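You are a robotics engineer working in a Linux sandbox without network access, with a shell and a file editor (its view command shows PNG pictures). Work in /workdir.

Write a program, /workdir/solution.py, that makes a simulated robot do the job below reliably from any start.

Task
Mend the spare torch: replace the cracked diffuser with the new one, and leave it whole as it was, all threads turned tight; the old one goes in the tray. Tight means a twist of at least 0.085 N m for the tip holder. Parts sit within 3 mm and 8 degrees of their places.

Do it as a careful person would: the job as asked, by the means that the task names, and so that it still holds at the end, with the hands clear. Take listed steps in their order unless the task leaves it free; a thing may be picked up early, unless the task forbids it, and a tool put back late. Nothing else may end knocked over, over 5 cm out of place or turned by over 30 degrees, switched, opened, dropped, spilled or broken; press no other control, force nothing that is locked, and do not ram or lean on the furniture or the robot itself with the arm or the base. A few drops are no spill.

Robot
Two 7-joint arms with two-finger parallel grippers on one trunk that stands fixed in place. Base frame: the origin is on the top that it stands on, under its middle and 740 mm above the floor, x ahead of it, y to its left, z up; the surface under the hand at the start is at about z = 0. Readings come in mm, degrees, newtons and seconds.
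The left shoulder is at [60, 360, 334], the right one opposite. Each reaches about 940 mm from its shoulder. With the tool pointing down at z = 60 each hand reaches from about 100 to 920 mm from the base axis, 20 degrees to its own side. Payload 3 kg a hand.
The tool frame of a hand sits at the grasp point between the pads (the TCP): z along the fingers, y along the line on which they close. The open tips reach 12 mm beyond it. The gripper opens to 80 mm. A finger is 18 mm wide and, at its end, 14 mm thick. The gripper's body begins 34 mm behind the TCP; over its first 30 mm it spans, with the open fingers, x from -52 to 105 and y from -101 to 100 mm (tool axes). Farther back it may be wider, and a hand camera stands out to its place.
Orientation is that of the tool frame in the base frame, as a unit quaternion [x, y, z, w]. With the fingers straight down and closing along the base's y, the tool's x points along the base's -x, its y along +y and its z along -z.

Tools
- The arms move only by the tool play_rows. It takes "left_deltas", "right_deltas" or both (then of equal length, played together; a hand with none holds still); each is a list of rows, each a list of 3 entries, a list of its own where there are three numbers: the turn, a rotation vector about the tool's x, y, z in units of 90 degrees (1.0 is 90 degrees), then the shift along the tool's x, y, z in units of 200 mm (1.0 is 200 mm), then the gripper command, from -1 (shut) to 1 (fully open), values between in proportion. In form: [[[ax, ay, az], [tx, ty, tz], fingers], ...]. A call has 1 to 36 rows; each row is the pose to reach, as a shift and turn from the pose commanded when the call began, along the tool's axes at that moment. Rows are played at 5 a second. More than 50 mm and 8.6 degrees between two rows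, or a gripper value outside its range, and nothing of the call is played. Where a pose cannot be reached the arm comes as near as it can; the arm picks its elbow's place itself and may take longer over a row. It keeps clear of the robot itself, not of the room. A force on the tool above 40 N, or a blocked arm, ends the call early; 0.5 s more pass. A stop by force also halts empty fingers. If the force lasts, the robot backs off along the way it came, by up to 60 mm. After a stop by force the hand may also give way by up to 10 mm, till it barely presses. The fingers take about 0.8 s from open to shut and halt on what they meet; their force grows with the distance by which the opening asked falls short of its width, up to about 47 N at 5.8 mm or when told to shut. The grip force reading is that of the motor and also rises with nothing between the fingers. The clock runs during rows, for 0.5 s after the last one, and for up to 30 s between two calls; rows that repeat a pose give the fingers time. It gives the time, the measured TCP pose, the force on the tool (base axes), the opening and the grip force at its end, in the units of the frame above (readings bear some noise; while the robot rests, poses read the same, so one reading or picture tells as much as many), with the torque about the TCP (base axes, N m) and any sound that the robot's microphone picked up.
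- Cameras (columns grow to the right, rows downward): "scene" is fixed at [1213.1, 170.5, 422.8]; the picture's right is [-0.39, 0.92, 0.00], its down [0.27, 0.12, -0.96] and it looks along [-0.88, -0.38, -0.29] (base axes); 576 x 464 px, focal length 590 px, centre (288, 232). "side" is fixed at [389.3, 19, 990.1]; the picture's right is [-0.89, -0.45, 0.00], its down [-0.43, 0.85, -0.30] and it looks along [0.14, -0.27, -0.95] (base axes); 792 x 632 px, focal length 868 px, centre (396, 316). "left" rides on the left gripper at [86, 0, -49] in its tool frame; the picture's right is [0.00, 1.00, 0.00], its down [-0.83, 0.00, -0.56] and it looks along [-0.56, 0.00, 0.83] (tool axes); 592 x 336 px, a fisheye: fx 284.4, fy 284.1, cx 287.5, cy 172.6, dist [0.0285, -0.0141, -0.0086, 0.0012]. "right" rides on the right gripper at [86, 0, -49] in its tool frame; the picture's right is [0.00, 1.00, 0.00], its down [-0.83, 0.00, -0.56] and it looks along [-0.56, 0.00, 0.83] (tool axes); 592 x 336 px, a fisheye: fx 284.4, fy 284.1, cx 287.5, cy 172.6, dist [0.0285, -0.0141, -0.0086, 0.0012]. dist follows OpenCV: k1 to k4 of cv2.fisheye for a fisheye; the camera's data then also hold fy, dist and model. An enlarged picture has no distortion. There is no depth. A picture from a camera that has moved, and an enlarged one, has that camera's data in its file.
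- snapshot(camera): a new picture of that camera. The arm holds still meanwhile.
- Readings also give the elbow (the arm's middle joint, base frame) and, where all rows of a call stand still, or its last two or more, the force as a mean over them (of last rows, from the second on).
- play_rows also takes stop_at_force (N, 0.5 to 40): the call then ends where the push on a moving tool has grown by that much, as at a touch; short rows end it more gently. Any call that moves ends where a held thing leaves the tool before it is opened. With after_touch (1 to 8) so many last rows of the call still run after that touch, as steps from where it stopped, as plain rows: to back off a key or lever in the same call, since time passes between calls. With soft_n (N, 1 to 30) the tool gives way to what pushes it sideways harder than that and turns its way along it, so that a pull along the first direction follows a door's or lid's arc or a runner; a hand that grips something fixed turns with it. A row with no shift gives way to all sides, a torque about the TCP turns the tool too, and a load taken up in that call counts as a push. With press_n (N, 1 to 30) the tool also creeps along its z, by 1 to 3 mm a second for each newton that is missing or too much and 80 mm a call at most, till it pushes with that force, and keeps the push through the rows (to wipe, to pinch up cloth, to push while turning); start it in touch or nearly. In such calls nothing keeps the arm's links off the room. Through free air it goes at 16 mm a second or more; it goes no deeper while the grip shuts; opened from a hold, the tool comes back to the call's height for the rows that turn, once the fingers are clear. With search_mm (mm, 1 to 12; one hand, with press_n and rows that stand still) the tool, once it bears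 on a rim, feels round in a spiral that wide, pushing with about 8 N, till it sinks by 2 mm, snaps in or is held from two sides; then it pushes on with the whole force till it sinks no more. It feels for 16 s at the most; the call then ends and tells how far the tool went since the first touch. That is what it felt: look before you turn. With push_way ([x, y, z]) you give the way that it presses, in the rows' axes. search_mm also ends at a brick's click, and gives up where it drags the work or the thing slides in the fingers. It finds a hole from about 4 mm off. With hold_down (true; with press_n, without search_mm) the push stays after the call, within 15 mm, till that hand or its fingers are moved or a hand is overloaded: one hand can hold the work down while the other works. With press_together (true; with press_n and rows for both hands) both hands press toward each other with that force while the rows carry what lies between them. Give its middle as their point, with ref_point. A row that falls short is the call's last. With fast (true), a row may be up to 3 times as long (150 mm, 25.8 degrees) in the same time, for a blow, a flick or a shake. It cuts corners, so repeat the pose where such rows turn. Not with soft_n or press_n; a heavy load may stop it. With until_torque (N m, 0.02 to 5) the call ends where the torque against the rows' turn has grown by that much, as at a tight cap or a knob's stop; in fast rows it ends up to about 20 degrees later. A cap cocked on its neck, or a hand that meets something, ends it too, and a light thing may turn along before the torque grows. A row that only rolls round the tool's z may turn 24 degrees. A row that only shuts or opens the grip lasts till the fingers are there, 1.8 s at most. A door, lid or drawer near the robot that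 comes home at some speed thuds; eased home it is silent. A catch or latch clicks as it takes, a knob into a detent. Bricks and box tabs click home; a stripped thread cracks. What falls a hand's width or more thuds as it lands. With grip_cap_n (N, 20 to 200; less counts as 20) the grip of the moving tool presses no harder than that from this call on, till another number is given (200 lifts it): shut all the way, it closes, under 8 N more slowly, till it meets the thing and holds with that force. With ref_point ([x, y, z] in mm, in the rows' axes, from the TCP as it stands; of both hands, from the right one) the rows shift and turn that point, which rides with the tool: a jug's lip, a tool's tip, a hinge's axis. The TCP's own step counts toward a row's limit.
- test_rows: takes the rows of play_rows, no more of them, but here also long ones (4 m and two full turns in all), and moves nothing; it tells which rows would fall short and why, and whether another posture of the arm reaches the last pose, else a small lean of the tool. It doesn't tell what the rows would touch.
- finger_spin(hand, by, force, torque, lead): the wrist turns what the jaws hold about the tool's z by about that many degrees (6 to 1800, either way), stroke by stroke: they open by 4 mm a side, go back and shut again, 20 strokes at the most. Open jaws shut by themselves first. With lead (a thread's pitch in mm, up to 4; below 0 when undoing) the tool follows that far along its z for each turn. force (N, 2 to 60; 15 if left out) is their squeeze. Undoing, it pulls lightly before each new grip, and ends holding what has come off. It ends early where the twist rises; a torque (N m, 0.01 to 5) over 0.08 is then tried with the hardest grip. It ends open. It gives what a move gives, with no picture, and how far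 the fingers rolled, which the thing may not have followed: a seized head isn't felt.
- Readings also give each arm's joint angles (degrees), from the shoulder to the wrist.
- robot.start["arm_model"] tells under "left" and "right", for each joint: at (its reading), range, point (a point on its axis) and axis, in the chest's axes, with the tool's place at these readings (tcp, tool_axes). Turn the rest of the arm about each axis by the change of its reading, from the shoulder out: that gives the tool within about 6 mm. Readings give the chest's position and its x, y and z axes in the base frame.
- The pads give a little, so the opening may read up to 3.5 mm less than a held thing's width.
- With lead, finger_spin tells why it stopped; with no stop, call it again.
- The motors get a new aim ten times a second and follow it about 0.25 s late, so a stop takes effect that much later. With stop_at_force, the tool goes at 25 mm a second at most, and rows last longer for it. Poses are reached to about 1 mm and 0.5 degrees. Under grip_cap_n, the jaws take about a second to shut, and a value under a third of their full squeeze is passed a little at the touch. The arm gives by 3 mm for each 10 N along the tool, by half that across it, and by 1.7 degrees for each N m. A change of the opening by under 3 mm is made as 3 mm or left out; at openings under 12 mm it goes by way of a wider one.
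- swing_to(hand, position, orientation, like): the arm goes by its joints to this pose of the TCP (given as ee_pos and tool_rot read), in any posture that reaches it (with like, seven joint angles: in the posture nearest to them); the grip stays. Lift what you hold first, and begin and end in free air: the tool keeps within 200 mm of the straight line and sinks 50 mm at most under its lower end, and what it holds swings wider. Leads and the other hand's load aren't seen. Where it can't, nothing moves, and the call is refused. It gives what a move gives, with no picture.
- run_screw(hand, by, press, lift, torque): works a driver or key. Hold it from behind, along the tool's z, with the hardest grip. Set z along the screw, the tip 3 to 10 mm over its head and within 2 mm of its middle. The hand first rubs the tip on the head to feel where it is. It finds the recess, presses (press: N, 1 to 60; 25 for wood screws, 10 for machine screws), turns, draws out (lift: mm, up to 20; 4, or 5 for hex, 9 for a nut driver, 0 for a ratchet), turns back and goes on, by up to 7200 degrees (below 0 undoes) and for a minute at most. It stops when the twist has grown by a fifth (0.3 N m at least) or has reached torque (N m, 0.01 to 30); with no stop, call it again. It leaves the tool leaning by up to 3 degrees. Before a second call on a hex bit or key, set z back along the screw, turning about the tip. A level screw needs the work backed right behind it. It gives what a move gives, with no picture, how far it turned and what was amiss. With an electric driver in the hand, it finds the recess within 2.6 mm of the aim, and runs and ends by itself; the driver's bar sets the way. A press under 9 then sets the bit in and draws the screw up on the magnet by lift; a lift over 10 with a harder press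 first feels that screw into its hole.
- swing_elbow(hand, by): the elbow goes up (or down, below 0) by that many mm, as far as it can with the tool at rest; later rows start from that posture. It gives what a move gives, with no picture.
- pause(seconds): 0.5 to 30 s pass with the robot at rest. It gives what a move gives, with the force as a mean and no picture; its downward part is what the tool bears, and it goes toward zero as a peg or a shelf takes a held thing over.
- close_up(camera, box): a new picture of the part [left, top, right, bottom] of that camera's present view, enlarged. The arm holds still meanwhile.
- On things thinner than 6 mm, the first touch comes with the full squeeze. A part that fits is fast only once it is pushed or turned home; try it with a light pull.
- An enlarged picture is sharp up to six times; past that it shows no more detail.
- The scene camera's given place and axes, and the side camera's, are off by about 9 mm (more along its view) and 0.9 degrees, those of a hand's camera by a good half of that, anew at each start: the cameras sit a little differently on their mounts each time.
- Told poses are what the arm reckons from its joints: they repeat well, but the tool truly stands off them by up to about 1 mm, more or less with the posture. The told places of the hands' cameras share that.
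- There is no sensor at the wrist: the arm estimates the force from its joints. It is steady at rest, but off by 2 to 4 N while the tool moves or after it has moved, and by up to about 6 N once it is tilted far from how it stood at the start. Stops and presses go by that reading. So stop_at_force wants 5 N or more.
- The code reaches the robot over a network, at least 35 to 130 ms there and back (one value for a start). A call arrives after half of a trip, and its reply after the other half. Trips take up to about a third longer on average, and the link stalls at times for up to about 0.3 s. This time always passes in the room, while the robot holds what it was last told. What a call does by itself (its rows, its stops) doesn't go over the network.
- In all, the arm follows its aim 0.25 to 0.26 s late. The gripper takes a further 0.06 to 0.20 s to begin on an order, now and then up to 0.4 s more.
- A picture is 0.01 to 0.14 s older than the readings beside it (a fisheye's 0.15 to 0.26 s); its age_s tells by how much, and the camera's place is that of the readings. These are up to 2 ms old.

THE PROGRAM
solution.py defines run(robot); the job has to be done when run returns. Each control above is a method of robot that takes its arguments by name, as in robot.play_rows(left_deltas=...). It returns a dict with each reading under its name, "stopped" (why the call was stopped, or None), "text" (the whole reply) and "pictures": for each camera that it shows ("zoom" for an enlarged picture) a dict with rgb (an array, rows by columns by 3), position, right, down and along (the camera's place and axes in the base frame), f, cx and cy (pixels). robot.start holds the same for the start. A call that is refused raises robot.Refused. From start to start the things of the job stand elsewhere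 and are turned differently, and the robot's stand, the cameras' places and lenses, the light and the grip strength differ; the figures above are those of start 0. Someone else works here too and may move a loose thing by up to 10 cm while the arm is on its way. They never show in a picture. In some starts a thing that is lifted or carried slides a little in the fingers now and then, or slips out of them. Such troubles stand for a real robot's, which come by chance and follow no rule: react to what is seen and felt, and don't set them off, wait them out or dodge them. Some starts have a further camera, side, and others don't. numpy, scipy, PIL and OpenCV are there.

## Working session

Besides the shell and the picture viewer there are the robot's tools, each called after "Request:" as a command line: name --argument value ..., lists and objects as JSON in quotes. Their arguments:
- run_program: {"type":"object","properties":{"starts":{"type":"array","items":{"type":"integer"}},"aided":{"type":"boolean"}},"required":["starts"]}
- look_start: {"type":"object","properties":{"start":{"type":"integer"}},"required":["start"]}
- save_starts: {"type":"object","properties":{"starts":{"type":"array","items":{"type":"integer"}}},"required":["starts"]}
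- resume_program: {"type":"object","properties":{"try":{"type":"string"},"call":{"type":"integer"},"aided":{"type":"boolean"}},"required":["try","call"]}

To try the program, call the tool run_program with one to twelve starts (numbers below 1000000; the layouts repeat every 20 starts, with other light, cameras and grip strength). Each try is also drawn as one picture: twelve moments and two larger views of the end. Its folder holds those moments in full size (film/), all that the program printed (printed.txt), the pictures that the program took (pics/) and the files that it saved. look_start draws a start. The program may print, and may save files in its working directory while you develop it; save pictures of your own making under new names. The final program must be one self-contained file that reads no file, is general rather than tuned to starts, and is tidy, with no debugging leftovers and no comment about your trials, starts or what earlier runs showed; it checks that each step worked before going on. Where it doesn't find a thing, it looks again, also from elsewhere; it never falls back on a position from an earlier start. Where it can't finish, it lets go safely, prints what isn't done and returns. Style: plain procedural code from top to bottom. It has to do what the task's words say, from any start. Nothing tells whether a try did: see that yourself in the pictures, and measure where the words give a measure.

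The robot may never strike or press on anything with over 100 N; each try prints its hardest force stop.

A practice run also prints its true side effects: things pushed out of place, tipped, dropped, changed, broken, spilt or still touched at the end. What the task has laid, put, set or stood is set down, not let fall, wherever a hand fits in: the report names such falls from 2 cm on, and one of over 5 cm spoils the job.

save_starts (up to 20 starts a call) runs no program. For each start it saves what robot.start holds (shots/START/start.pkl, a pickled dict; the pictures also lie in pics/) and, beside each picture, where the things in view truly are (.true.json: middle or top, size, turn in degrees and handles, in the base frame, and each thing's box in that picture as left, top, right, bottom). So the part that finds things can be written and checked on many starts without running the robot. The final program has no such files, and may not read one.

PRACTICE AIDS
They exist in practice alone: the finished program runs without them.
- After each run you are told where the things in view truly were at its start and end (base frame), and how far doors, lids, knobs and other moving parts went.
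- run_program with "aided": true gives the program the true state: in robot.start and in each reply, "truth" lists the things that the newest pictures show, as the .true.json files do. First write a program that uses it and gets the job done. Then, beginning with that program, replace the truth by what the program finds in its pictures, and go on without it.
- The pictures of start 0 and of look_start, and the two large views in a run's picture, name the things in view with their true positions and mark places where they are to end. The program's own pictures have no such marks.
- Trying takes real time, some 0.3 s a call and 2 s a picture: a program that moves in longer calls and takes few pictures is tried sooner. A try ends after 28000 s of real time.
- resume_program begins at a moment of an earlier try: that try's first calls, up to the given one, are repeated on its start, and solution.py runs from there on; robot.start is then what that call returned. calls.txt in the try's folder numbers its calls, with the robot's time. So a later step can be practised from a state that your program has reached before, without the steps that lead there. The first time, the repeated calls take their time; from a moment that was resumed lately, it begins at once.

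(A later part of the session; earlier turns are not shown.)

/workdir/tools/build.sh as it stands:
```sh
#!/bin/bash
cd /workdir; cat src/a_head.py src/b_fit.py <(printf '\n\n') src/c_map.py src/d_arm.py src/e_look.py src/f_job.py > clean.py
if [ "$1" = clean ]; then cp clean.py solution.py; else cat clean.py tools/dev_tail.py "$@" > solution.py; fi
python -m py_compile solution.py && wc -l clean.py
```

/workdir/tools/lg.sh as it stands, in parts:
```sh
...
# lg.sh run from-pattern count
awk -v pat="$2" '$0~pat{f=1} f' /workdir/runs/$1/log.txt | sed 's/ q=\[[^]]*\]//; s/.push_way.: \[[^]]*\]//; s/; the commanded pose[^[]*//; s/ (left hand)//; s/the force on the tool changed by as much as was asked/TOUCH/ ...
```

```bash
cd /workdir && awk '/> tighten/,/< tight/' runs/044_start49/log.txt | sed -E 's/q=\[[^]]*\]//; s/z=\[[^]]*\]//' | cut -c1-200; awk '/> tighten/,/< tight/' runs/044_start56/log.txt | sed -E 's/q=\[[^]]*\]//; s/z=\[[^]]*\]//' | cut -c1-200
```

```text
> tighten [] t=497.7 call=183
  #184 play_rows t=500.5 p=[474.4, -40.2, 164.1] yaw=-89.8  F=[1.5, 0.5, -0.4] Tz=0.02 o=34.7 g=0.1    
  #185 play_rows t=501.9 p=[474.4, -39.8, 164.4] yaw=-71.8  F=[2.0, -0.1, -0.2] Tz=-0.07 o=34.7 g=0.1    
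  #186 play_rows t=505.4 p=[474.1, -39.6, 110.6] yaw=-71.8  F=[2.5, -0.9, 1.7] Tz=0.02 o=34.7 g=0.0  {'stop_at_force': 7}  
  #187 play_rows t=506.8 p=[474.2, -39.3, 110.5] yaw=-71.7  F=[2.7, -0.8, 1.3] Tz=0.06 o=13.3 g=40.1  {'grip_cap_n': 40}  
  #188 play_rows t=507.7 p=[474.2, -39.3, 110.5] yaw=-74.9  F=[0.8, -1.3, 0.7] Tz=0.32 o=13.3 g=39.8    
  #189 play_rows t=508.7 p=[474.3, -39.2, 110.5] yaw=-79.1  F=[1.3, 0.5, 0.7] Tz=0.32 o=13.7 g=39.8    
  #190 play_rows t=509.6 p=[474.3, -39.1, 110.5] yaw=-82.7  F=[-0.9, 0.3, 2.8] Tz=0.42 o=13.7 g=40.7    
  #191 play_rows t=510.6 p=[474.2, -38.9, 110.6] yaw=-87.0  F=[2.0, 0.5, 0.9] Tz=0.42 o=14.0 g=39.4    
  #192 play_rows t=511.7 p=[474.2, -38.9, 110.6] yaw=-87.6  F=[1.3, 0.4, 0.9] Tz=0.1 o=32.0 g=0.0    
  #193 play_rows t=513.7 p=[474.2, -38.8, 155.5] yaw=-87.6  F=[1.3, 0.4, -0.5] Tz=-0.07 o=32.0 g=0.1    
< tight True
> tighten [] t=479.6 call=170
  #171 play_rows t=482.2 p=[424.6, -90.4, 164.3] yaw=-89.7  F=[-1.8, 2.6, -1.3] Tz=-0.08 o=34.4 g=0.1    
  #172 play_rows t=483.6 p=[424.9, -89.9, 164.1] yaw=-104.5  F=[-0.2, 2.4, -0.5] Tz=-0.1 o=34.4 g=0.0    
  #173 play_rows t=487.1 p=[425.7, -90.0, 110.3] yaw=-104.4  F=[0.3, 3.3, 0.5] Tz=-0.26 o=34.4 g=0.2  {'stop_at_force': 7}  
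  #174 play_rows t=488.9 p=[425.3, -89.9, 110.2] yaw=-104.4  F=[0.1, 1.8, 0.3] Tz=-0.15 o=13.6 g=31.6  {'grip_cap_n': 40}  
  #175 play_rows t=489.9 p=[425.3, -89.9, 110.2] yaw=-108.0  F=[-0.5, 2.0, 0.8] Tz=0.03 o=13.6 g=32.3    
  #176 play_rows t=490.8 p=[425.4, -89.8, 110.2] yaw=-111.8  F=[-0.6, 1.0, 0.0] Tz=0.05 o=13.6 g=33.1    
  #177 play_rows t=491.8 p=[425.4, -89.9, 110.2] yaw=-115.8  F=[-0.5, 4.0, 3.1] Tz=0.14 o=13.6 g=33.5    
  #178 play_rows t=492.7 p=[425.4, -89.8, 110.2] yaw=-120.0  F=[1.1, 1.1, 0.5] Tz=0.21 o=14.0 g=35.5    
  #179 play_rows t=493.7 p=[425.6, -89.7, 110.2] yaw=-123.7  F=[0.0, 1.2, 1.5] Tz=-0.04 o=14.4 g=36.9    
  #180 play_rows t=495.0 p=[425.5, -89.7, 110.1] yaw=-124.2  F=[-0.1, 0.9, 1.5] Tz=-0.16 o=32.4 g=0.0    
  #181 play_rows t=497.0 p=[424.8, -89.6, 155.4] yaw=-124.2  F=[-0.8, 2.6, -1.2] Tz=-0.06 o=32.4 g=0.1    
< tight True
```

```bash
cd /workdir && awk 'NR>=232' runs/044_start65/log.txt | sed -E 's/ Tz=[^ ]*//' | cut -c1-260
```

```text
> locate ['holder'] t=511.6 call=184
  #185 play_rows t=512.7 p=[424.4, -88.9, 160.4] yaw=-123.8 z=[0.25 0.26] F=[-0.3, -2.0, -1.1] o=34.7 g=0.2 q=[16, 23, 35, 120, -20, 42, -59]   
  #186 play_rows t=514.7 p=[424.8, -89.9, 159.9] yaw=-89.8 z=[ 0.08 -0.41] F=[0.9, -1.1, 0.5] o=34.7 g=0.1 q=[22, 22, 30, 121, -16, 41, -28]   
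   fit051 holder (0, 0, 7.5, 0, 0, 30) -> [424.98 -89.17  96.57] ax [0. 0.] spin 4.5 match 0.94 (0.3s)
< locate holder [424.98 -89.17  96.57] [0. 0. 1.]
> put_on ['nozzle'] t=514.7 call=188
> locate ['nozzle'] t=514.7 call=188
  #189 play_rows t=517.3 p=[424.5, -90.0, 164.6] yaw=-90.0 z=[0.16 0.32] F=[0.5, -1.3, 0.3] o=42.8 g=0.1 q=[22, 21, 30, 120, -16, 42, -28]   
  #190 play_rows t=518.8 p=[310.7, -88.4, 166.1] yaw=-89.8 z=[-0.32 -0.  ] F=[0.9, -1.0, 0.4] o=42.8 g=0.0 q=[25, 11, 36, 134, -10, 37, -22]   
   fit052 nozzle (18, 18, 0, 0, 0, 0) -> [309.63 -87.99   0.  ] ax [0. 0.] spin 0.0 match 0.75 (0.7s)
  #193 play_rows t=524.4 p=[309.6, -88.5, 165.6] yaw=-0.3 z=[ 0.23 -0.  ] F=[-0.7, -1.1, 1.0] o=42.8 g=0.0 q=[36, 10, 25, 135, -7, 36, 66]   
   fit053 nozzle (4.5, 3, 6, 8, 8, 0) -> [305.84 -77.59  11.4 ] ax [ 18.92 -54.07] spin 48.8 match 0.32 (2.2s)
   fit054 nozzle (4.5, 3, 6, 8, 8, 0) -> [ 324.46 -158.86    2.43] ax [-13.58  55.43] spin 45.5 match 0.30 (2.1s)
   fit055 nozzle (4.5, 3, 6, 8, 8, 0) -> [354.   -81.59  11.7 ] ax [-33.32  -5.19] spin 18.4 match 0.43 (2.2s)
   fit056 nozzle (4.5, 3, 6, 8, 8, 0) -> [307.6  -89.74  76.67] ax [32.35  5.55] spin 17.9 match 0.39 (2.1s)
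   fit057 nozzle (9, 9, 12, 0, 0, 0) -> [309.65 -88.07  -0.48] ax [0. 0.] spin 0.0 match 0.79 (1.6s)
< locate nozzle [309.65 -88.07  -0.48] [0. 0. 1.]
> pick_up ['nozzle'] t=524.4 call=195
  #196 play_rows t=544.4 p=[309.6, -88.4, 165.8] yaw=-135.0 z=[ 0.15 -0.06] F=[0.8, -1.3, 1.3] o=42.8 g=0.1 q=[20, 12, 41, 134, -13, 37, -65]   
  #197 play_rows t=545.7 p=[308.9, -87.5, 111.5] yaw=-134.9 z=[-0.38 -0.28] F=[0.7, -1.3, 2.5] o=42.8 g=0.0 q=[23, 20, 36, 134, -22, 31, -59]   
   fit058 nozzle (6, 6, 0, 0, 0, 0) -> [309.86 -88.29  -0.48] ax [0. 0.] spin 0.0 match 0.85 (0.5s)
  #200 play_rows t=551.0 p=[309.9, -88.4, 58.9] yaw=-134.8 z=[-0.04  0.11] F=[0.6, -1.7, 3.3] o=42.8 g=0.0 q=[29, 28, 28, 132, -30, 26, -52] {'stop_at_force': 7}  
  #201 play_rows t=552.3 p=[309.9, -88.3, 58.9] yaw=-134.8 z=[-0.04  0.11] F=[-0.1, -0.8, 3.1] o=24.5 g=44.2 q=[29, 28, 28, 132, -30, 26, -52] {'grip_cap_n': 200}  
  #202 play_rows t=554.1 p=[309.8, -87.9, 86.9] yaw=-134.8 z=[-0.04  0.11] F=[-0.3, -0.3, -0.3] o=24.5 g=44.2 q=[26, 24, 32, 133, -26, 29, -55]   
> look_in_hand [] t=554.1 call=202
   fit059 nozzle (0, 1.5, 27, 0, 0, 0) -> [309.96 -87.48  27.81] ax [-0.04  0.14] spin 45.2 match 0.82 (0.6s)
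< in hand [ 0.37  0.   58.99] lean 0.0 moved 0.6
> insert [] t=554.1 call=204
  #205 play_rows t=557.4 p=[308.7, -88.1, 177.0] yaw=-134.8 z=[0.11 0.04] F=[0.3, -0.5, 0.0] o=0.0 g=34.5 q=[19, 10, 42, 134, -11, 39, -66]  stopped in row 5 (left hand): the held thing left the tool; the commanded pose is now the measured one 
> recover [] t=557.4 call=205
  #207 play_rows t=560.1 p=[308.7, -88.1, 176.8] yaw=-134.8 z=[-0.04  0.11] F=[-0.2, -1.1, 0.2] o=10.1 g=0.1 q=[19, 10, 42, 134, -11, 39, -66]   
  #208 play_rows t=561.9 p=[309.0, -87.8, 213.5] yaw=-134.8 z=[0.11 0.04] F=[0.3, 0.0, -0.7] o=10.1 g=0.1 q=[17, 5, 44, 133, -5, 43, -70]   
> locate ['nozzle'] t=561.9 call=208
  #209 play_rows t=564.2 p=[308.7, -88.0, 213.2] yaw=-89.9 z=[-0.16 -0.  ] F=[-0.7, -0.3, 0.1] o=43.0 g=0.0 q=[20, 5, 41, 133, -4, 43, -26]   
  #210 play_rows t=565.5 p=[308.1, -88.5, 164.6] yaw=-90.0 z=[-0.16  0.  ] F=[0.2, -0.6, 2.8] o=43.0 g=0.1 q=[22, 12, 38, 134, -12, 37, -20]   
   fit060 nozzle (18, 18, 0, 0, 0, 0) -> [312.06 -73.41   0.  ] ax [0. 0.] spin 0.0 match 0.20 (0.7s)
  #213 play_rows t=571.1 p=[309.2, -87.5, 164.9] yaw=0.2 z=[0.23 0.  ] F=[0.5, -2.0, 0.5] o=43.0 g=0.0 q=[33, 10, 27, 135, -8, 36, 67]   
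   fit061 nozzle (4.5, 3, 6, 8, 8, 0) -> [308.54 -92.38   9.33] ax [26.21 50.94] spin 10.0 match 0.74 (2.2s)
   fit062 nozzle (4.5, 3, 6, 8, 8, 0) -> [347.06 -17.81  10.  ] ax [-26.49 -50.8 ] spin 1.0 match 0.56 (2.1s)
   fit063 nozzle (4.5, 3, 6, 8, 8, 0) -> [308.51 -92.4    9.35] ax [26.27 50.91] spin 42.4 match 0.74 (2.1s)
   fit064 nozzle (4.5, 3, 6, 8, 8, 0) -> [347.13 -18.31   8.98] ax [-26.86 -50.57] spin 9.0 match 0.57 (2.1s)
   fit065 nozzle (9, 9, 12, 0, 0, 0) -> [312.04 -66.31 -12.18] ax [0. 0.] spin 0.0 match 0.24 (1.5s)
< locate nozzle [308.51 -92.4    9.35] [0.46 0.89 0.02]
> pick_up ['nozzle'] t=571.1 call=215
  test every row is in reach
  #217 play_rows t=589.8 p=[337.7, -36.3, 165.1] yaw=82.8 z=[-0.25 -0.07] F=[0.4, -0.7, 1.3] o=54.0 g=0.1 q=[128, 17, -71, 139, 27, 38, 119]   
  #218 play_rows t=591.6 p=[338.0, -35.3, 164.7] yaw=82.3 z=[ -3.71 -28.23] F=[-0.4, 0.2, 0.8] o=54.0 g=0.1 q=[112, 6, -57, 146, 74, 25, 71]   
  #219 play_rows t=593.5 p=[338.7, -35.7, 63.5] yaw=82.8 z=[ -3.31 -28.56] F=[-1.3, 0.0, 2.5] o=54.0 g=0.1 q=[103, 29, -46, 140, 104, 37, 50]   
   fit066 nozzle (0, 0, 0, 0, 0, 0) -> [307.51 -93.14  11.59] ax [26.73 50.65] spin 49.0 match 0.88 (0.2s)
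  #222 play_rows t=598.0 p=[336.6, -35.5, 16.7] yaw=82.8 z=[ -3.9  -28.53] F=[-1.1, -0.8, 1.3] o=54.0 g=0.1 q=[98, 37, -41, 136, 111, 40, 46] {'stop_at_force': 7}  
  #223 play_rows t=599.4 p=[336.5, -35.5, 16.7] yaw=82.8 z=[ -3.9  -28.53] F=[-1.2, -1.0, 1.5] o=24.5 g=44.7 q=[98, 37, -41, 136, 111, 40, 46] {'grip_cap_n': 200}  
  #224 play_rows t=601.1 p=[336.6, -35.9, 44.6] yaw=82.8 z=[ -3.5  -28.19] F=[-1.5, -0.7, -0.9] o=24.5 g=43.9 q=[101, 32, -44, 138, 106, 38, 49]   
> look_in_hand [] t=601.1 call=224
   fit067 nozzle (0, 1.5, 27, 0, 0, 0) -> [328.89 -99.1   36.76] ax [ 7.28 56.81] spin 25.3 match 0.71 (0.6s)
   fit068 nozzle (4.5, 0, 27, 0, 32, 0) -> [ 328.21 -101.9    39.67] ax [ 7.47 56.78] spin 25.0 match 0.86 (1.2s)
< in hand [55.42  0.01 37.13] lean -58.5 moved 4.1
> insert [] t=601.1 call=226
  test left hand would fall short: row 19, 20, 21, 22, 23, 24, 25, 26, 27, 28, 29, 30 (row 19: joint 7 at its end (1 is at the shoulder); short by 5.0 mm and 117.0 degrees; another posture of the arm reaches the last pose)
  test left hand would fall short: row 19, 20, 21, 22, 23, 24, 25, 26, 27, 28, 29, 30 (row 19: joint 7 at its end (1 is at the shoulder); short by 4.0 mm and 128.0 degrees; another posture of the arm reaches the last pose)
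  test left hand would fall short: row 18, 19, 20, 21, 22, 23, 24, 25, 26, 27, 28, 29, 30 (row 18: joint 7 at its end (1 is at the shoulder); short by 5.0 mm and 124.0 degrees; another posture of the arm reaches the last pose)
  test left hand would fall short: row 18, 19, 20, 21, 22, 23, 24, 25, 26, 27, 28, 29, 30 (row 18: joint 7 at its end (1 is at the shoulder); short by 5.0 mm and 114.0 degrees; another posture of the arm reaches the last pose)
  test left hand would fall short: row 17, 18, 19, 20, 21, 22, 23, 24, 25, 26, 27, 28, 29, 30 (row 17: joint 7 at its end (1 is at the shoulder); short by 5.0 mm and 125.0 degrees; another posture of the arm reaches the last pose)
  test left hand would fall short: row 17, 18, 19, 20, 21, 22, 23, 24, 25, 26, 27, 28, 29, 30 (row 17: joint 7 at its end (1 is at the shoulder); short by 5.0 mm and 117.0 degrees; another posture of the arm reaches the last pose)
  test every row is in reach
  #234 play_rows t=607.3 p=[336.9, -36.0, 231.2] yaw=82.8 z=[ -3.59 -28.26] F=[-0.5, -1.0, -1.2] o=24.5 g=43.9 q=[104, -12, -50, 150, 37, 19, 102]   
  #235 play_rows t=610.0 p=[336.8, -35.6, 230.7] yaw=82.8 z=[ 0.15 -0.17] F=[-0.1, -1.0, 0.1] o=24.5 g=44.0 q=[-27, -20, 82, 137, 26, 48, 118]   
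  #236 play_rows t=612.9 p=[422.6, -90.3, 230.0] yaw=15.1 z=[-0.21 -0.14] F=[-1.2, 0.4, 0.8] o=24.5 g=43.8 q=[-71, -24, 119, 118, 26, 53, 48]   
  #237 play_rows t=616.1 p=[421.5, -91.1, 231.3] yaw=15.1 z=[47.3  12.64] F=[-1.0, -3.0, -1.7] o=24.5 g=44.1 q=[-44, -49, 102, 130, -22, 29, 102]   
> look_in_hand [] t=616.1 call=237
   fit069 nozzle (0, 1.5, 27, 0, 0, 0) -> [424.52 -90.59 164.57] ax [-0.22  0.05] spin 15.0 match 0.70 (0.7s)
   fit070 nozzle (4.5, 0, 27, 0, 32, 0) -> [425.56 -90.32 164.18] ax [0.36 0.07] spin 14.8 match 0.75 (1.1s)
< in hand [55.34 -0.09 37.23] lean -58.5 moved 0.2
  #240 play_rows t=620.4 p=[422.6, -90.5, 208.4] yaw=14.9 z=[47.15 12.65] F=[0.4, -1.8, 0.4] o=24.5 g=44.3 q=[-46, -50, 105, 130, -22, 27, 103]   
  #241 play_rows t=626.3 p=[422.3, -90.2, 156.5] yaw=14.9 z=[47.15 12.65] F=[-0.6, -2.6, -0.5] o=24.5 g=44.0 q=[-51, -54, 111, 129, -24, 24, 110] {'stop_at_force': 7}  
  #242 play_rows t=630.1 p=[422.2, -90.9, 130.1] yaw=15.1 z=[47.3  12.64] F=[0.0, -1.7, 6.0] o=24.5 g=44.0 q=[-55, -53, 116, 127, -32, 25, 118] {'stop_at_force': 7}  ["left hand out of reach, approached as far as the arm can: row 16 (row 16: the arm would meet
  #243 play_rows t=634.2 p=[422.0, -89.7, 154.3] yaw=15.1 z=[47.24 12.64] F=[0.3, -2.8, -2.9] o=24.5 g=44.0 q=[-51, -53, 111, 129, -26, 24, 112]   
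> recover [] t=634.2 call=243
  #245 play_rows t=637.8 p=[421.9, -90.2, 184.9] yaw=15.0 z=[46.95 12.64] F=[0.3, -3.2, -2.3] o=24.5 g=44.0 q=[-48, -52, 107, 130, -22, 26, 106]   
> look_in_hand [] t=637.8 call=245
   fit071 nozzle (0, 1.5, 27, 0, 0, 0) -> [423.96 -89.61 118.24] ax [ 0.52 -0.07] spin 15.0 match 0.73 (0.6s)
   fit072 nozzle (4.5, 0, 27, 0, 32, 0) -> [423.19 -89.69 118.05] ax [2.87 0.29] spin 15.0 match 0.74 (1.2s)
< in hand [55.45 -0.01 37.05] lean -58.5 moved 0.2
> insert [] t=637.8 call=247
  test every row is in reach
  #249 play_rows t=642.3 p=[422.6, -89.9, 229.7] yaw=14.8 z=[47.27 12.43] F=[0.0, -2.7, -4.1] o=24.1 g=44.0 q=[-44, -50, 101, 131, -20, 28, 100]   
  #250 play_rows t=645.3 p=[422.2, -89.9, 231.4] yaw=15.1 z=[-0.47  0.05] F=[-0.1, -0.2, -0.4] o=24.1 g=43.5 q=[-80, -18, 129, 118, 19, 52, 53]   
  #251 play_rows t=651.0 p=[426.1, -88.5, 230.3] yaw=-135.2 z=[ 0.34 -0.23] F=[0.3, 0.4, -0.6] o=24.1 g=44.1 q=[-92, -15, 141, 119, 12, 50, -93]   
  #252 play_rows t=653.8 p=[427.5, -88.6, 230.9] yaw=-135.1 z=[-34.61 -34.18] F=[-0.5, -0.9, 0.8] o=24.1 g=44.1 q=[-110, -26, 141, 113, 71, 86, -137]   
> look_in_hand [] t=653.8 call=252
   fit073 nozzle (0, 1.5, 27, 0, 0, 0) -> [425.13 -90.51 164.25] ax [-0.23 -0.26] spin 44.9 match 0.86 (0.6s)
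< in hand [55.18  0.03 37.68] lean -58.5 moved 0.7
  #255 play_rows t=656.9 p=[426.4, -87.8, 208.2] yaw=-134.9 z=[-34.66 -34.8 ] F=[-1.0, -0.4, 1.0] o=24.1 g=44.0 q=[-108, -29, 139, 113, 75, 87, -140]   
  #256 play_rows t=662.8 p=[426.6, -87.7, 156.8] yaw=-134.8 z=[-34.42 -34.66] F=[-1.1, -1.1, 1.8] o=24.1 g=44.2 q=[-109, -36, 140, 112, 78, 87, -144] {'stop_at_force': 7}  
  #257 play_rows t=666.7 p=[426.6, -87.6, 129.4] yaw=-134.8 z=[-34.42 -34.66] F=[-0.8, 0.1, -1.9] o=24.1 g=44.4 q=[-111, -39, 142, 111, 80, 86, -147] {'stop_at_force': 7} stopped in row 17 (left hand): the force on the tool changed by as much as was asked; the
  #258 play_rows t=675.5 p=[425.2, -86.7, 122.9] yaw=-136.4 z=[-35.25 -34.1 ] F=[-0.3, -2.0, 0.1] o=23.9 g=43.8 q=[-110, -40, 141, 111, 80, 88, -148] {'press_n': 8, 'search_mm': 4, 'push_way': [0.8524554120203154, -0.0008854634091740587, 0.5227991836946808]} s
> look_in_hand [] t=675.5 call=258
   fit074 nozzle (0, 1.5, 27, 0, 0, 0) -> [424.04 -90.59  57.12] ax [-1.14  1.76] spin 43.5 match 0.82 (0.7s)
< in hand [54.5   1.12 37.03] lean -58.5 moved 1.4
> release [] t=675.5 call=260
  #261 play_rows t=678.0 p=[425.1, -86.7, 122.9] yaw=-136.5 z=[-35.18 -34.06] F=[1.5, -2.7, -6.8] o=23.9 g=44.1 q=[-110, -40, 141, 111, 80, 88, -148]   
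  #262 play_rows t=679.6 p=[425.1, -86.8, 122.9] yaw=-136.5 z=[-35.23 -34.03] F=[-0.4, -1.4, 1.0] o=40.0 g=0.1 q=[-110, -40, 141, 111, 80, 88, -148]   
  #263 play_rows t=681.5 p=[424.6, -86.4, 167.1] yaw=-136.6 z=[-35.64 -33.56] F=[-0.8, -0.2, -0.6] o=40.0 g=0.1 q=[-108, -35, 138, 112, 77, 89, -144]   
> locate ['nozzle'] t=681.5 call=263
  #264 play_rows t=682.7 p=[425.5, -87.1, 174.9] yaw=-136.5 z=[-35.22 -33.67] F=[-0.8, -0.8, 0.1] o=42.8 g=0.1 q=[-107, -34, 138, 112, 77, 89, -144]   
  #265 play_rows t=685.2 p=[425.5, -86.6, 175.2] yaw=-136.4 z=[-0.15  0.06] F=[-1.5, -0.3, 0.3] o=42.8 g=0.1 q=[-70, -35, 117, 118, 40, 52, -112]   
  #266 play_rows t=687.6 p=[424.1, -90.1, 175.0] yaw=-90.1 z=[0.08 0.08] F=[-0.5, -1.1, -0.5] o=42.8 g=0.1 q=[-66, -42, 111, 117, 48, 56, -70]   
   fit075 nozzle (0, 0, 7.5, 0, 0, 0) -> [423.03 -90.43  54.83] ax [0. 0.] spin 0.0 match 0.33 (0.3s)
   fit076 nozzle (3, 3, 13.5, 8, 8, 0) -> [424.92 -89.45  57.5 ] ax [-2.69  0.14] spin 59.8 match 0.89 (2.1s)
< locate nozzle [424.92 -89.45  57.5 ] [-0.05  0.    1.  ]
  #269 play_rows t=692.3 p=[421.9, -89.3, 175.1] yaw=-90.2 z=[0.08 0.08] F=[0.4, -2.0, -0.1] o=42.8 g=0.2 q=[-65, -41, 111, 118, 48, 56, -70]   
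  #270 play_rows t=693.3 p=[422.7, -88.7, 169.8] yaw=-89.7 z=[-0.32 -0.16] F=[-0.7, -0.9, 1.9] o=42.8 g=0.1 q=[-66, -42, 112, 118, 49, 56, -70]   
  #271 play_rows t=696.8 p=[422.7, -90.0, 115.8] yaw=-89.7 z=[-0.    0.16] F=[-0.7, -0.7, 1.6] o=42.8 g=0.0 q=[-70, -46, 119, 118, 54, 51, -73] {'stop_at_force': 7}  
  #272 play_rows t=698.2 p=[423.5, -89.7, 116.1] yaw=-89.7 z=[0.24 0.08] F=[2.1, -1.1, 1.7] o=24.7 g=43.7 q=[-70, -46, 118, 118, 54, 51, -73] {'grip_cap_n': 200}  
> push_home [] t=698.2 call=272
  #273 play_rows t=699.0 p=[423.4, -89.7, 116.0] yaw=-89.7 z=[0.32 0.16] F=[2.3, -0.8, 5.7] o=24.7 g=44.1 q=[-70, -46, 118, 118, 54, 51, -73]   
  #274 play_rows t=699.7 p=[423.8, -90.3, 115.5] yaw=-89.7 z=[0.32 0.16] F=[1.2, -0.2, 9.5] o=24.7 g=44.2 q=[-70, -46, 119, 117, 54, 51, -73]   
  #275 play_rows t=700.5 p=[423.7, -90.6, 114.0] yaw=-89.7 z=[0.32 0.16] F=[1.6, -0.2, 9.0] o=24.7 g=44.1 q=[-70, -46, 119, 117, 54, 51, -73]   
  #276 play_rows t=701.2 p=[423.9, -90.5, 112.5] yaw=-89.6 z=[0.32 0.16] F=[1.6, 1.2, 11.6] o=24.7 g=44.3 q=[-71, -46, 119, 117, 54, 51, -73]   ['heard: snap']
  #277 play_rows t=702.2 p=[423.7, -90.3, 112.5] yaw=-89.7 z=[0.32 0.  ] F=[3.3, -1.8, 1.4] o=24.7 g=44.0 q=[-71, -46, 119, 117, 54, 51, -73]   
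> release [] t=702.2 call=277
  #278 play_rows t=702.9 p=[423.7, -90.3, 112.5] yaw=-89.7 z=[0.32 0.  ] F=[4.3, -2.4, 1.5] o=24.7 g=43.9 q=[-70, -46, 119, 117, 54, 51, -73]   
  #279 play_rows t=704.5 p=[423.7, -90.3, 112.5] yaw=-89.7 z=[0.32 0.  ] F=[-0.4, -0.8, 1.4] o=40.7 g=0.1 q=[-70, -46, 119, 117, 54, 51, -73]   
  #280 play_rows t=706.7 p=[422.8, -90.0, 164.0] yaw=-89.7 z=[-0.16 -0.  ] F=[-0.5, -0.4, 0.6] o=40.7 g=0.1 q=[-67, -42, 113, 118, 49, 55, -70]   
> locate ['nozzle'] t=706.7 call=280
  #281 play_rows t=707.8 p=[422.9, -90.1, 175.1] yaw=-89.6 z=[-0.32 -0.  ] F=[-0.2, -0.5, -0.3] o=43.6 g=0.0 q=[-66, -41, 111, 118, 48, 56, -70]   
  #282 play_rows t=708.8 p=[424.2, -90.1, 175.3] yaw=-90.2 z=[ 0.41 -0.08] F=[-1.2, -0.9, 0.4] o=43.6 g=0.2 q=[-65, -41, 111, 118, 48, 55, -70]   
   fit077 nozzle (0, 0, 7.5, 0, 0, 0) -> [423.48 -90.14  54.28] ax [0. 0.] spin 0.0 match 0.46 (0.2s)
   fit078 nozzle (3, 3, 13.5, 8, 8, 0) -> [425.01 -89.4   54.23] ax [-1.24 -0.62] spin 0.0 match 0.88 (2.0s)
< locate nozzle [425.01 -89.4   54.23] [-0.02 -0.01  1.  ]
  #285 play_rows t=713.4 p=[424.2, -90.1, 175.3] yaw=-90.2 z=[ 0.41 -0.08] F=[-1.2, -0.9, 0.4] o=59.6 g=0.0 q=[-65, -41, 111, 118, 48, 55, -70]   
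  #286 play_rows t=716.0 p=[424.5, -90.3, 299.9] yaw=-90.2 z=[-0.16  0.  ] F=[-0.2, -0.7, -0.3] o=59.6 g=0.1 q=[-57, -34, 97, 112, 36, 68, -64]   
```

View /workdir/runs/044_start65/film.png

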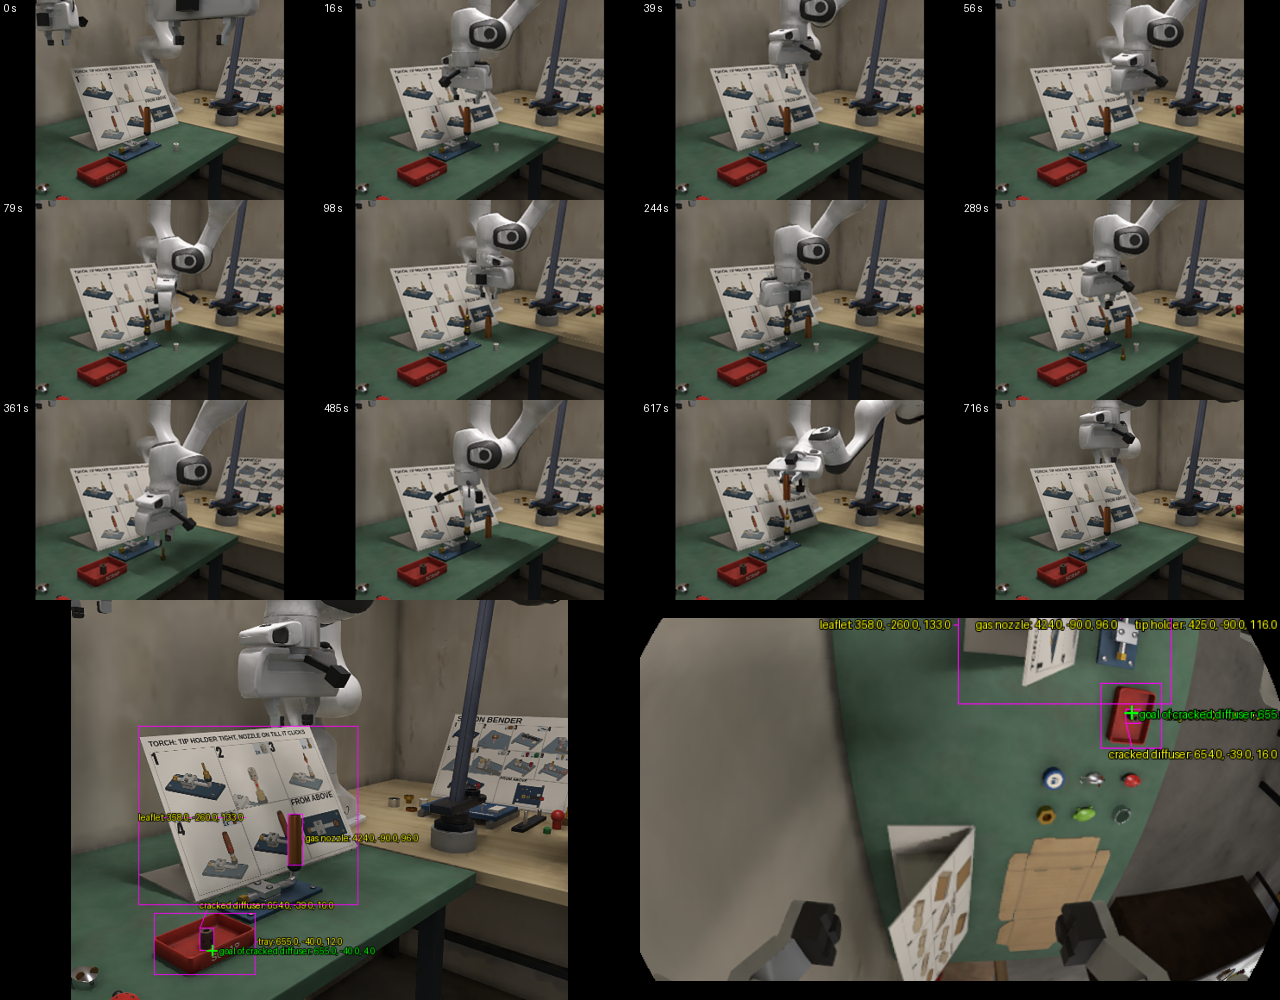

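```bash
cd /workdir && tools/build.sh clean && md5sum solution.py tools/fallback_042.py && grep -n -i "truth\|open(\|pickle\|imwrite\|debug\|start [0-9]\|trial\|TODO" solution.py; grep -n "print(" solution.py; python -m pyflakes solution.py 2>&1 | head
```

```text
1241 clean.py
350794d03b5a6409d5840e477c1b9010  solution.py
350794d03b5a6409d5840e477c1b9010  tools/fallback_042.py
1133:    print(f'Setback: {setback}.')
1141:        print(f'Setback: {further}.')
1236:        print(f'Stopped: {trouble}.')
1240:        print(f'The hand could not be drawn back: {trouble}')
1241:    print('Not done: ' + ', '.join(step[0] for step in steps) + '.' if steps else 'The torch is mended.')
python3.13: No module named pyflakes
```

Request:
run_program --starts '[2000,2001,2002,2003,2008,2009,2010,2011,2012,2013,2015,2019]'

```text
start 2000: the program ran to its end; ended at 575 s after 220 calls; force stops 0; side effects: none; picture: runs/045_start2000/film.png
truly, at the start (base frame, mm): diffuser middle [311.0, -105.0, 12.0], turned 180.0 degrees; tip holder middle [425.0, -190.0, 116.0], turned -180.0 degrees; gas nozzle middle [425.0, -190.0, 96.0], turned -180.0 degrees; scrap tray top [655.0, -140.0, 4.0], turned -180.0 degrees; leaflet middle [535.0, -474.0, 133.0], turned -178.0 degrees; ladybird middle [799.0, -93.0, 10.0], turned -100.0 degrees; tray middle [655.0, -140.0, 12.0], turned -180.0 degrees; napkin ring middle [890.0, -88.0, 10.0], turned -180.0 degrees; mouse middle [802.0, -189.0, 11.0], turned -95.0 degrees
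truly, at the end (base frame, mm): diffuser middle [425.0, -189.0, 84.0], turned 179.0 degrees; tip holder middle [425.0, -190.0, 116.0], turned 156.0 degrees; gas nozzle middle [427.0, -190.0, 97.0], turned -180.0 degrees; cracked diffuser middle [654.0, -139.0, 16.0], turned -180.0 degrees; scrap tray top [655.0, -140.0, 4.0], turned -180.0 degrees; leaflet middle [535.0, -474.0, 133.0], turned -178.0 degrees; tray middle [655.0, -140.0, 12.0], turned -180.0 degrees
The torch is mended.

start 2001: the program ran to its end; ended at 624 s after 223 calls; force stops 0; side effects: none; picture: runs/045_start2001/film.png
truly, at the start (base frame, mm): diffuser middle [292.0, -87.0, 12.0], turned -5.0 degrees; tip holder middle [425.0, -90.0, 116.0], turned -180.0 degrees; gas nozzle middle [425.0, -90.0, 96.0], turned -180.0 degrees; scrap tray top [655.0, -40.0, 4.0], turned -180.0 degrees; leaflet middle [495.0, -313.0, 133.0], turned 179.0 degrees; tray middle [655.0, -40.0, 12.0], turned -180.0 degrees; ladybird middle [799.0, 6.0, 10.0], turned -100.0 degrees
truly, at the end (base frame, mm): diffuser middle [425.0, -90.0, 84.0], turned 54.0 degrees; tip holder middle [425.0, -90.0, 116.0], turned 155.0 degrees; gas nozzle middle [425.0, -91.0, 97.0], turned -180.0 degrees; cracked diffuser middle [654.0, -40.0, 16.0], turned -180.0 degrees; scrap tray top [655.0, -40.0, 4.0], turned -180.0 degrees; leaflet middle [495.0, -313.0, 133.0], turned 179.0 degrees; tray middle [655.0, -40.0, 12.0], turned -180.0 degrees
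The torch is mended.

start 2002: the program ran to its end; ended at 568 s after 221 calls; force stops 0; side effects: none; picture: runs/045_start2002/film.png
truly, at the start (base frame, mm): diffuser middle [374.0, -25.0, 12.0], turned -115.0 degrees; tip holder middle [425.0, -90.0, 116.0], turned -180.0 degrees; gas nozzle middle [425.0, -90.0, 96.0], turned -180.0 degrees; scrap tray top [655.0, -40.0, 4.0], turned -180.0 degrees; leaflet middle [421.0, -370.0, 133.0], turned -175.0 degrees; tray middle [655.0, -40.0, 12.0], turned -180.0 degrees
truly, at the end (base frame, mm): diffuser middle [425.0, -90.0, 84.0], turned -115.0 degrees; tip holder middle [425.0, -90.0, 116.0], turned 155.0 degrees; gas nozzle middle [425.0, -90.0, 96.0], turned 179.0 degrees; cracked diffuser middle [655.0, -40.0, 16.0], turned -180.0 degrees; scrap tray top [655.0, -40.0, 4.0], turned -180.0 degrees; leaflet middle [421.0, -370.0, 133.0], turned -175.0 degrees; tray middle [655.0, -40.0, 12.0], turned -180.0 degrees
The torch is mended.

start 2003: the program ran to its end; ended at 624 s after 259 calls; force stops 0; side effects: none; picture: runs/045_start2003/film.png
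truly, at the start (base frame, mm): diffuser middle [509.0, -228.0, 12.0], turned 17.0 degrees; tip holder middle [425.0, -40.0, 116.0], turned -180.0 degrees; gas nozzle middle [425.0, -40.0, 96.0], turned -180.0 degrees; scrap tray top [655.0, 10.0, 4.0], turned -180.0 degrees; leaflet middle [511.0, -379.0, 133.0], turned 175.0 degrees; tray middle [655.0, 10.0, 12.0], turned -180.0 degrees; ladybird middle [799.0, 57.0, 10.0], turned -100.0 degrees; mouse middle [802.0, -39.0, 11.0], turned -95.0 degrees; napkin ring middle [890.0, 62.0, 10.0], turned -180.0 degrees; turtle middle [891.0, -39.0, 10.0], turned -80.0 degrees
truly, at the end (base frame, mm): diffuser middle [425.0, -39.0, 84.0], turned 16.0 degrees; tip holder middle [425.0, -40.0, 116.0], turned 95.0 degrees; gas nozzle middle [425.0, -40.0, 96.0], turned -174.0 degrees; cracked diffuser middle [653.0, 11.0, 16.0], turned -168.0 degrees; scrap tray top [655.0, 10.0, 4.0], turned -180.0 degrees; tray middle [655.0, 10.0, 12.0], turned -180.0 degrees; leaflet middle [511.0, -379.0, 133.0], turned 175.0 degrees
Setback: the gas nozzle slipped out of the fingers.
The torch is mended.

start 2008: the program ran to its end; ended at 584 s after 221 calls; force stops 0; side effects: none; picture: runs/045_start2008/film.png
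truly, at the start (base frame, mm): diffuser middle [436.0, 35.0, 12.0], turned 149.0 degrees; tip holder middle [425.0, -40.0, 116.0], turned -180.0 degrees; gas nozzle middle [425.0, -40.0, 96.0], turned -180.0 degrees; scrap tray top [655.0, 10.0, 4.0], turned -180.0 degrees; leaflet middle [483.0, -330.0, 133.0], turned 168.0 degrees; tray middle [655.0, 10.0, 12.0], turned -180.0 degrees; ladybird middle [799.0, 56.0, 10.0], turned -100.0 degrees; mouse middle [802.0, -39.0, 11.0], turned -95.0 degrees; napkin ring middle [890.0, 61.0, 10.0], turned -180.0 degrees
truly, at the end (base frame, mm): diffuser middle [425.0, -40.0, 84.0], turned 148.0 degrees; tip holder middle [425.0, -40.0, 116.0], turned -24.0 degrees; gas nozzle middle [425.0, -40.0, 97.0], turned -179.0 degrees; cracked diffuser middle [656.0, 10.0, 16.0], turned 180.0 degrees; scrap tray top [655.0, 10.0, 4.0], turned -180.0 degrees; leaflet middle [483.0, -330.0, 133.0], turned 168.0 degrees; tray middle [655.0, 10.0, 12.0], turned -180.0 degrees
The torch is mended.

start 2009: the program ran to its end; ended at 582 s after 222 calls; force stops 0; side effects: none; picture: runs/045_start2009/film.png
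truly, at the start (base frame, mm): diffuser middle [474.0, 109.0, 12.0], turned -81.0 degrees; tip holder middle [475.0, -40.0, 116.0], turned -180.0 degrees; gas nozzle middle [475.0, -40.0, 96.0], turned -180.0 degrees; scrap tray top [705.0, 10.0, 4.0], turned -180.0 degrees; leaflet middle [418.0, -243.0, 133.0], turned -167.0 degrees
truly, at the end (base frame, mm): diffuser middle [475.0, -40.0, 84.0], turned -83.0 degrees; tip holder middle [475.0, -40.0, 116.0], turned 153.0 degrees; gas nozzle middle [475.0, -40.0, 96.0], turned -180.0 degrees; cracked diffuser middle [704.0, 11.0, 16.0], turned -180.0 degrees; scrap tray top [705.0, 10.0, 4.0], turned 180.0 degrees; leaflet middle [418.0, -243.0, 133.0], turned -167.0 degrees; tray middle [705.0, 10.0, 12.0], turned 180.0 degrees
The torch is mended.

start 2010: the program ran to its end; ended at 563 s after 220 calls; force stops 0; side effects: none; picture: runs/045_start2010/film.png
truly, at the start (base frame, mm): diffuser middle [423.0, 55.0, 12.0], turned 114.0 degrees; tip holder middle [475.0, -40.0, 116.0], turned -180.0 degrees; gas nozzle middle [475.0, -40.0, 96.0], turned -180.0 degrees; scrap tray top [705.0, 10.0, 4.0], turned -180.0 degrees; leaflet middle [584.0, -229.0, 133.0], turned -179.0 degrees; tray middle [705.0, 10.0, 12.0], turned -180.0 degrees
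truly, at the end (base frame, mm): diffuser middle [475.0, -40.0, 84.0], turned 114.0 degrees; tip holder middle [475.0, -40.0, 116.0], turned 155.0 degrees; gas nozzle middle [475.0, -41.0, 97.0], turned -179.0 degrees; cracked diffuser middle [704.0, 11.0, 16.0], turned 180.0 degrees; scrap tray top [705.0, 10.0, 4.0], turned -180.0 degrees; leaflet middle [584.0, -229.0, 133.0], turned -179.0 degrees; tray middle [705.0, 10.0, 12.0], turned -180.0 degrees
The torch is mended.

start 2011: the program ran to its end; ended at 571 s after 220 calls; force stops 0; side effects: none; picture: runs/045_start2011/film.png
truly, at the start (base frame, mm): diffuser middle [351.0, 44.0, 12.0], turned 172.0 degrees; tip holder middle [425.0, -40.0, 116.0], turned -180.0 degrees; gas nozzle middle [425.0, -40.0, 96.0], turned -180.0 degrees; scrap tray top [655.0, 10.0, 4.0], turned -180.0 degrees; leaflet middle [408.0, -290.0, 133.0], turned 172.0 degrees; tray middle [655.0, 10.0, 12.0], turned -180.0 degrees; ladybird middle [799.0, 56.0, 10.0], turned -100.0 degrees
truly, at the end (base frame, mm): diffuser middle [425.0, -40.0, 84.0], turned 171.0 degrees; tip holder middle [425.0, -40.0, 116.0], turned 156.0 degrees; gas nozzle middle [425.0, -40.0, 97.0], turned 178.0 degrees; cracked diffuser middle [655.0, 11.0, 16.0], turned -169.0 degrees; scrap tray top [655.0, 10.0, 4.0], turned -180.0 degrees; leaflet middle [408.0, -290.0, 133.0], turned 172.0 degrees; tray middle [655.0, 10.0, 12.0], turned -180.0 degrees
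The torch is mended.

start 2012: the program ran to its end; ended at 567 s after 224 calls; force stops 0; side effects: none; picture: runs/045_start2012/film.png
truly, at the start (base frame, mm): diffuser middle [465.0, -208.0, 12.0], turned -171.0 degrees; tip holder middle [425.0, -90.0, 116.0], turned -180.0 degrees; gas nozzle middle [425.0, -90.0, 96.0], turned -180.0 degrees; scrap tray top [655.0, -40.0, 4.0], turned -180.0 degrees; leaflet middle [512.0, -363.0, 133.0], turned -177.0 degrees; tray middle [655.0, -40.0, 12.0], turned -180.0 degrees; ladybird middle [799.0, 6.0, 10.0], turned -100.0 degrees; mouse middle [802.0, -89.0, 11.0], turned -95.0 degrees
truly, at the end (base frame, mm): diffuser middle [425.0, -89.0, 84.0], turned -158.0 degrees; tip holder middle [425.0, -90.0, 116.0], turned 156.0 degrees; gas nozzle middle [425.0, -91.0, 96.0], turned 173.0 degrees; cracked diffuser middle [654.0, -40.0, 16.0], turned 180.0 degrees; scrap tray top [655.0, -40.0, 4.0], turned -180.0 degrees; leaflet middle [512.0, -363.0, 133.0], turned -177.0 degrees; tray middle [655.0, -40.0, 12.0], turned -180.0 degrees
The torch is mended.

start 2013: the program ran to its end; ended at 572 s after 221 calls; force stops 0; side effects: none; picture: runs/045_start2013/film.png
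truly, at the start (base frame, mm): diffuser middle [442.0, 58.0, 12.0], turned 10.0 degrees; tip holder middle [425.0, -90.0, 116.0], turned -180.0 degrees; gas nozzle middle [425.0, -90.0, 96.0], turned -180.0 degrees; scrap tray top [655.0, -40.0, 4.0], turned -180.0 degrees; leaflet middle [381.0, -321.0, 133.0], turned 169.0 degrees; tray middle [655.0, -40.0, 12.0], turned -180.0 degrees
truly, at the end (base frame, mm): diffuser middle [426.0, -90.0, 84.0], turned 9.0 degrees; tip holder middle [425.0, -90.0, 116.0], turned -21.0 degrees; gas nozzle middle [425.0, -90.0, 96.0], turned 179.0 degrees; cracked diffuser middle [655.0, -39.0, 16.0], turned -161.0 degrees; scrap tray top [655.0, -40.0, 4.0], turned -180.0 degrees; leaflet middle [381.0, -321.0, 133.0], turned 169.0 degrees; tray middle [655.0, -40.0, 12.0], turned -180.0 degrees
The torch is mended.

start 2015: the program ran to its end; ended at 573 s after 222 calls; force stops 0; side effects: none; picture: runs/045_start2015/film.png
truly, at the start (base frame, mm): diffuser middle [340.0, -126.0, 12.0], turned 117.0 degrees; tip holder middle [425.0, -140.0, 116.0], turned -180.0 degrees; gas nozzle middle [425.0, -140.0, 96.0], turned -180.0 degrees; scrap tray top [655.0, -90.0, 4.0], turned -180.0 degrees; leaflet middle [521.0, -346.0, 133.0], turned -178.0 degrees; tray middle [655.0, -90.0, 12.0], turned -180.0 degrees
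truly, at the end (base frame, mm): diffuser middle [425.0, -140.0, 84.0], turned 176.0 degrees; tip holder middle [425.0, -140.0, 116.0], turned 153.0 degrees; gas nozzle middle [425.0, -141.0, 97.0], turned 180.0 degrees; cracked diffuser middle [654.0, -89.0, 16.0], turned -180.0 degrees; scrap tray top [655.0, -90.0, 4.0], turned 180.0 degrees; leaflet middle [521.0, -346.0, 133.0], turned -178.0 degrees; tray middle [655.0, -90.0, 12.0], turned 180.0 degrees
The torch is mended.

start 2019: the program ran to its end; ended at 310 s after 125 calls; force stops 0; side effects: gas nozzle on the floor; picture: runs/045_start2019/film.png
truly, at the start (base frame, mm): diffuser middle [304.0, -95.0, 12.0], turned -133.0 degrees; tip holder middle [475.0, -40.0, 116.0], turned -180.0 degrees; gas nozzle middle [475.0, -40.0, 96.0], turned -180.0 degrees; scrap tray top [705.0, 10.0, 4.0], turned -180.0 degrees; leaflet middle [569.0, -282.0, 133.0], turned 178.0 degrees; tray middle [705.0, 10.0, 12.0], turned -180.0 degrees
truly, at the end (base frame, mm): diffuser middle [304.0, -95.0, 12.0], turned -133.0 degrees; tip holder middle [475.0, -40.0, 116.0], turned -180.0 degrees; gas nozzle middle [201.0, 293.0, -727.0], turned 7.0 degrees; cracked diffuser middle [475.0, -40.0, 84.0], turned -180.0 degrees; scrap tray top [705.0, 10.0, 4.0], turned -180.0 degrees; leaflet middle [569.0, -282.0, 133.0], turned 178.0 degrees; tray middle [705.0, 10.0, 12.0], turned -180.0 degrees
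Setback: the gas nozzle slipped out of the fingers.
Stopped: the gas nozzle was not found.
Not done: pull off the gas nozzle, unscrew the tip holder, lay the cracked diffuser in the tray, seat the new diffuser, screw the tip holder tight, snap the gas nozzle on.
```

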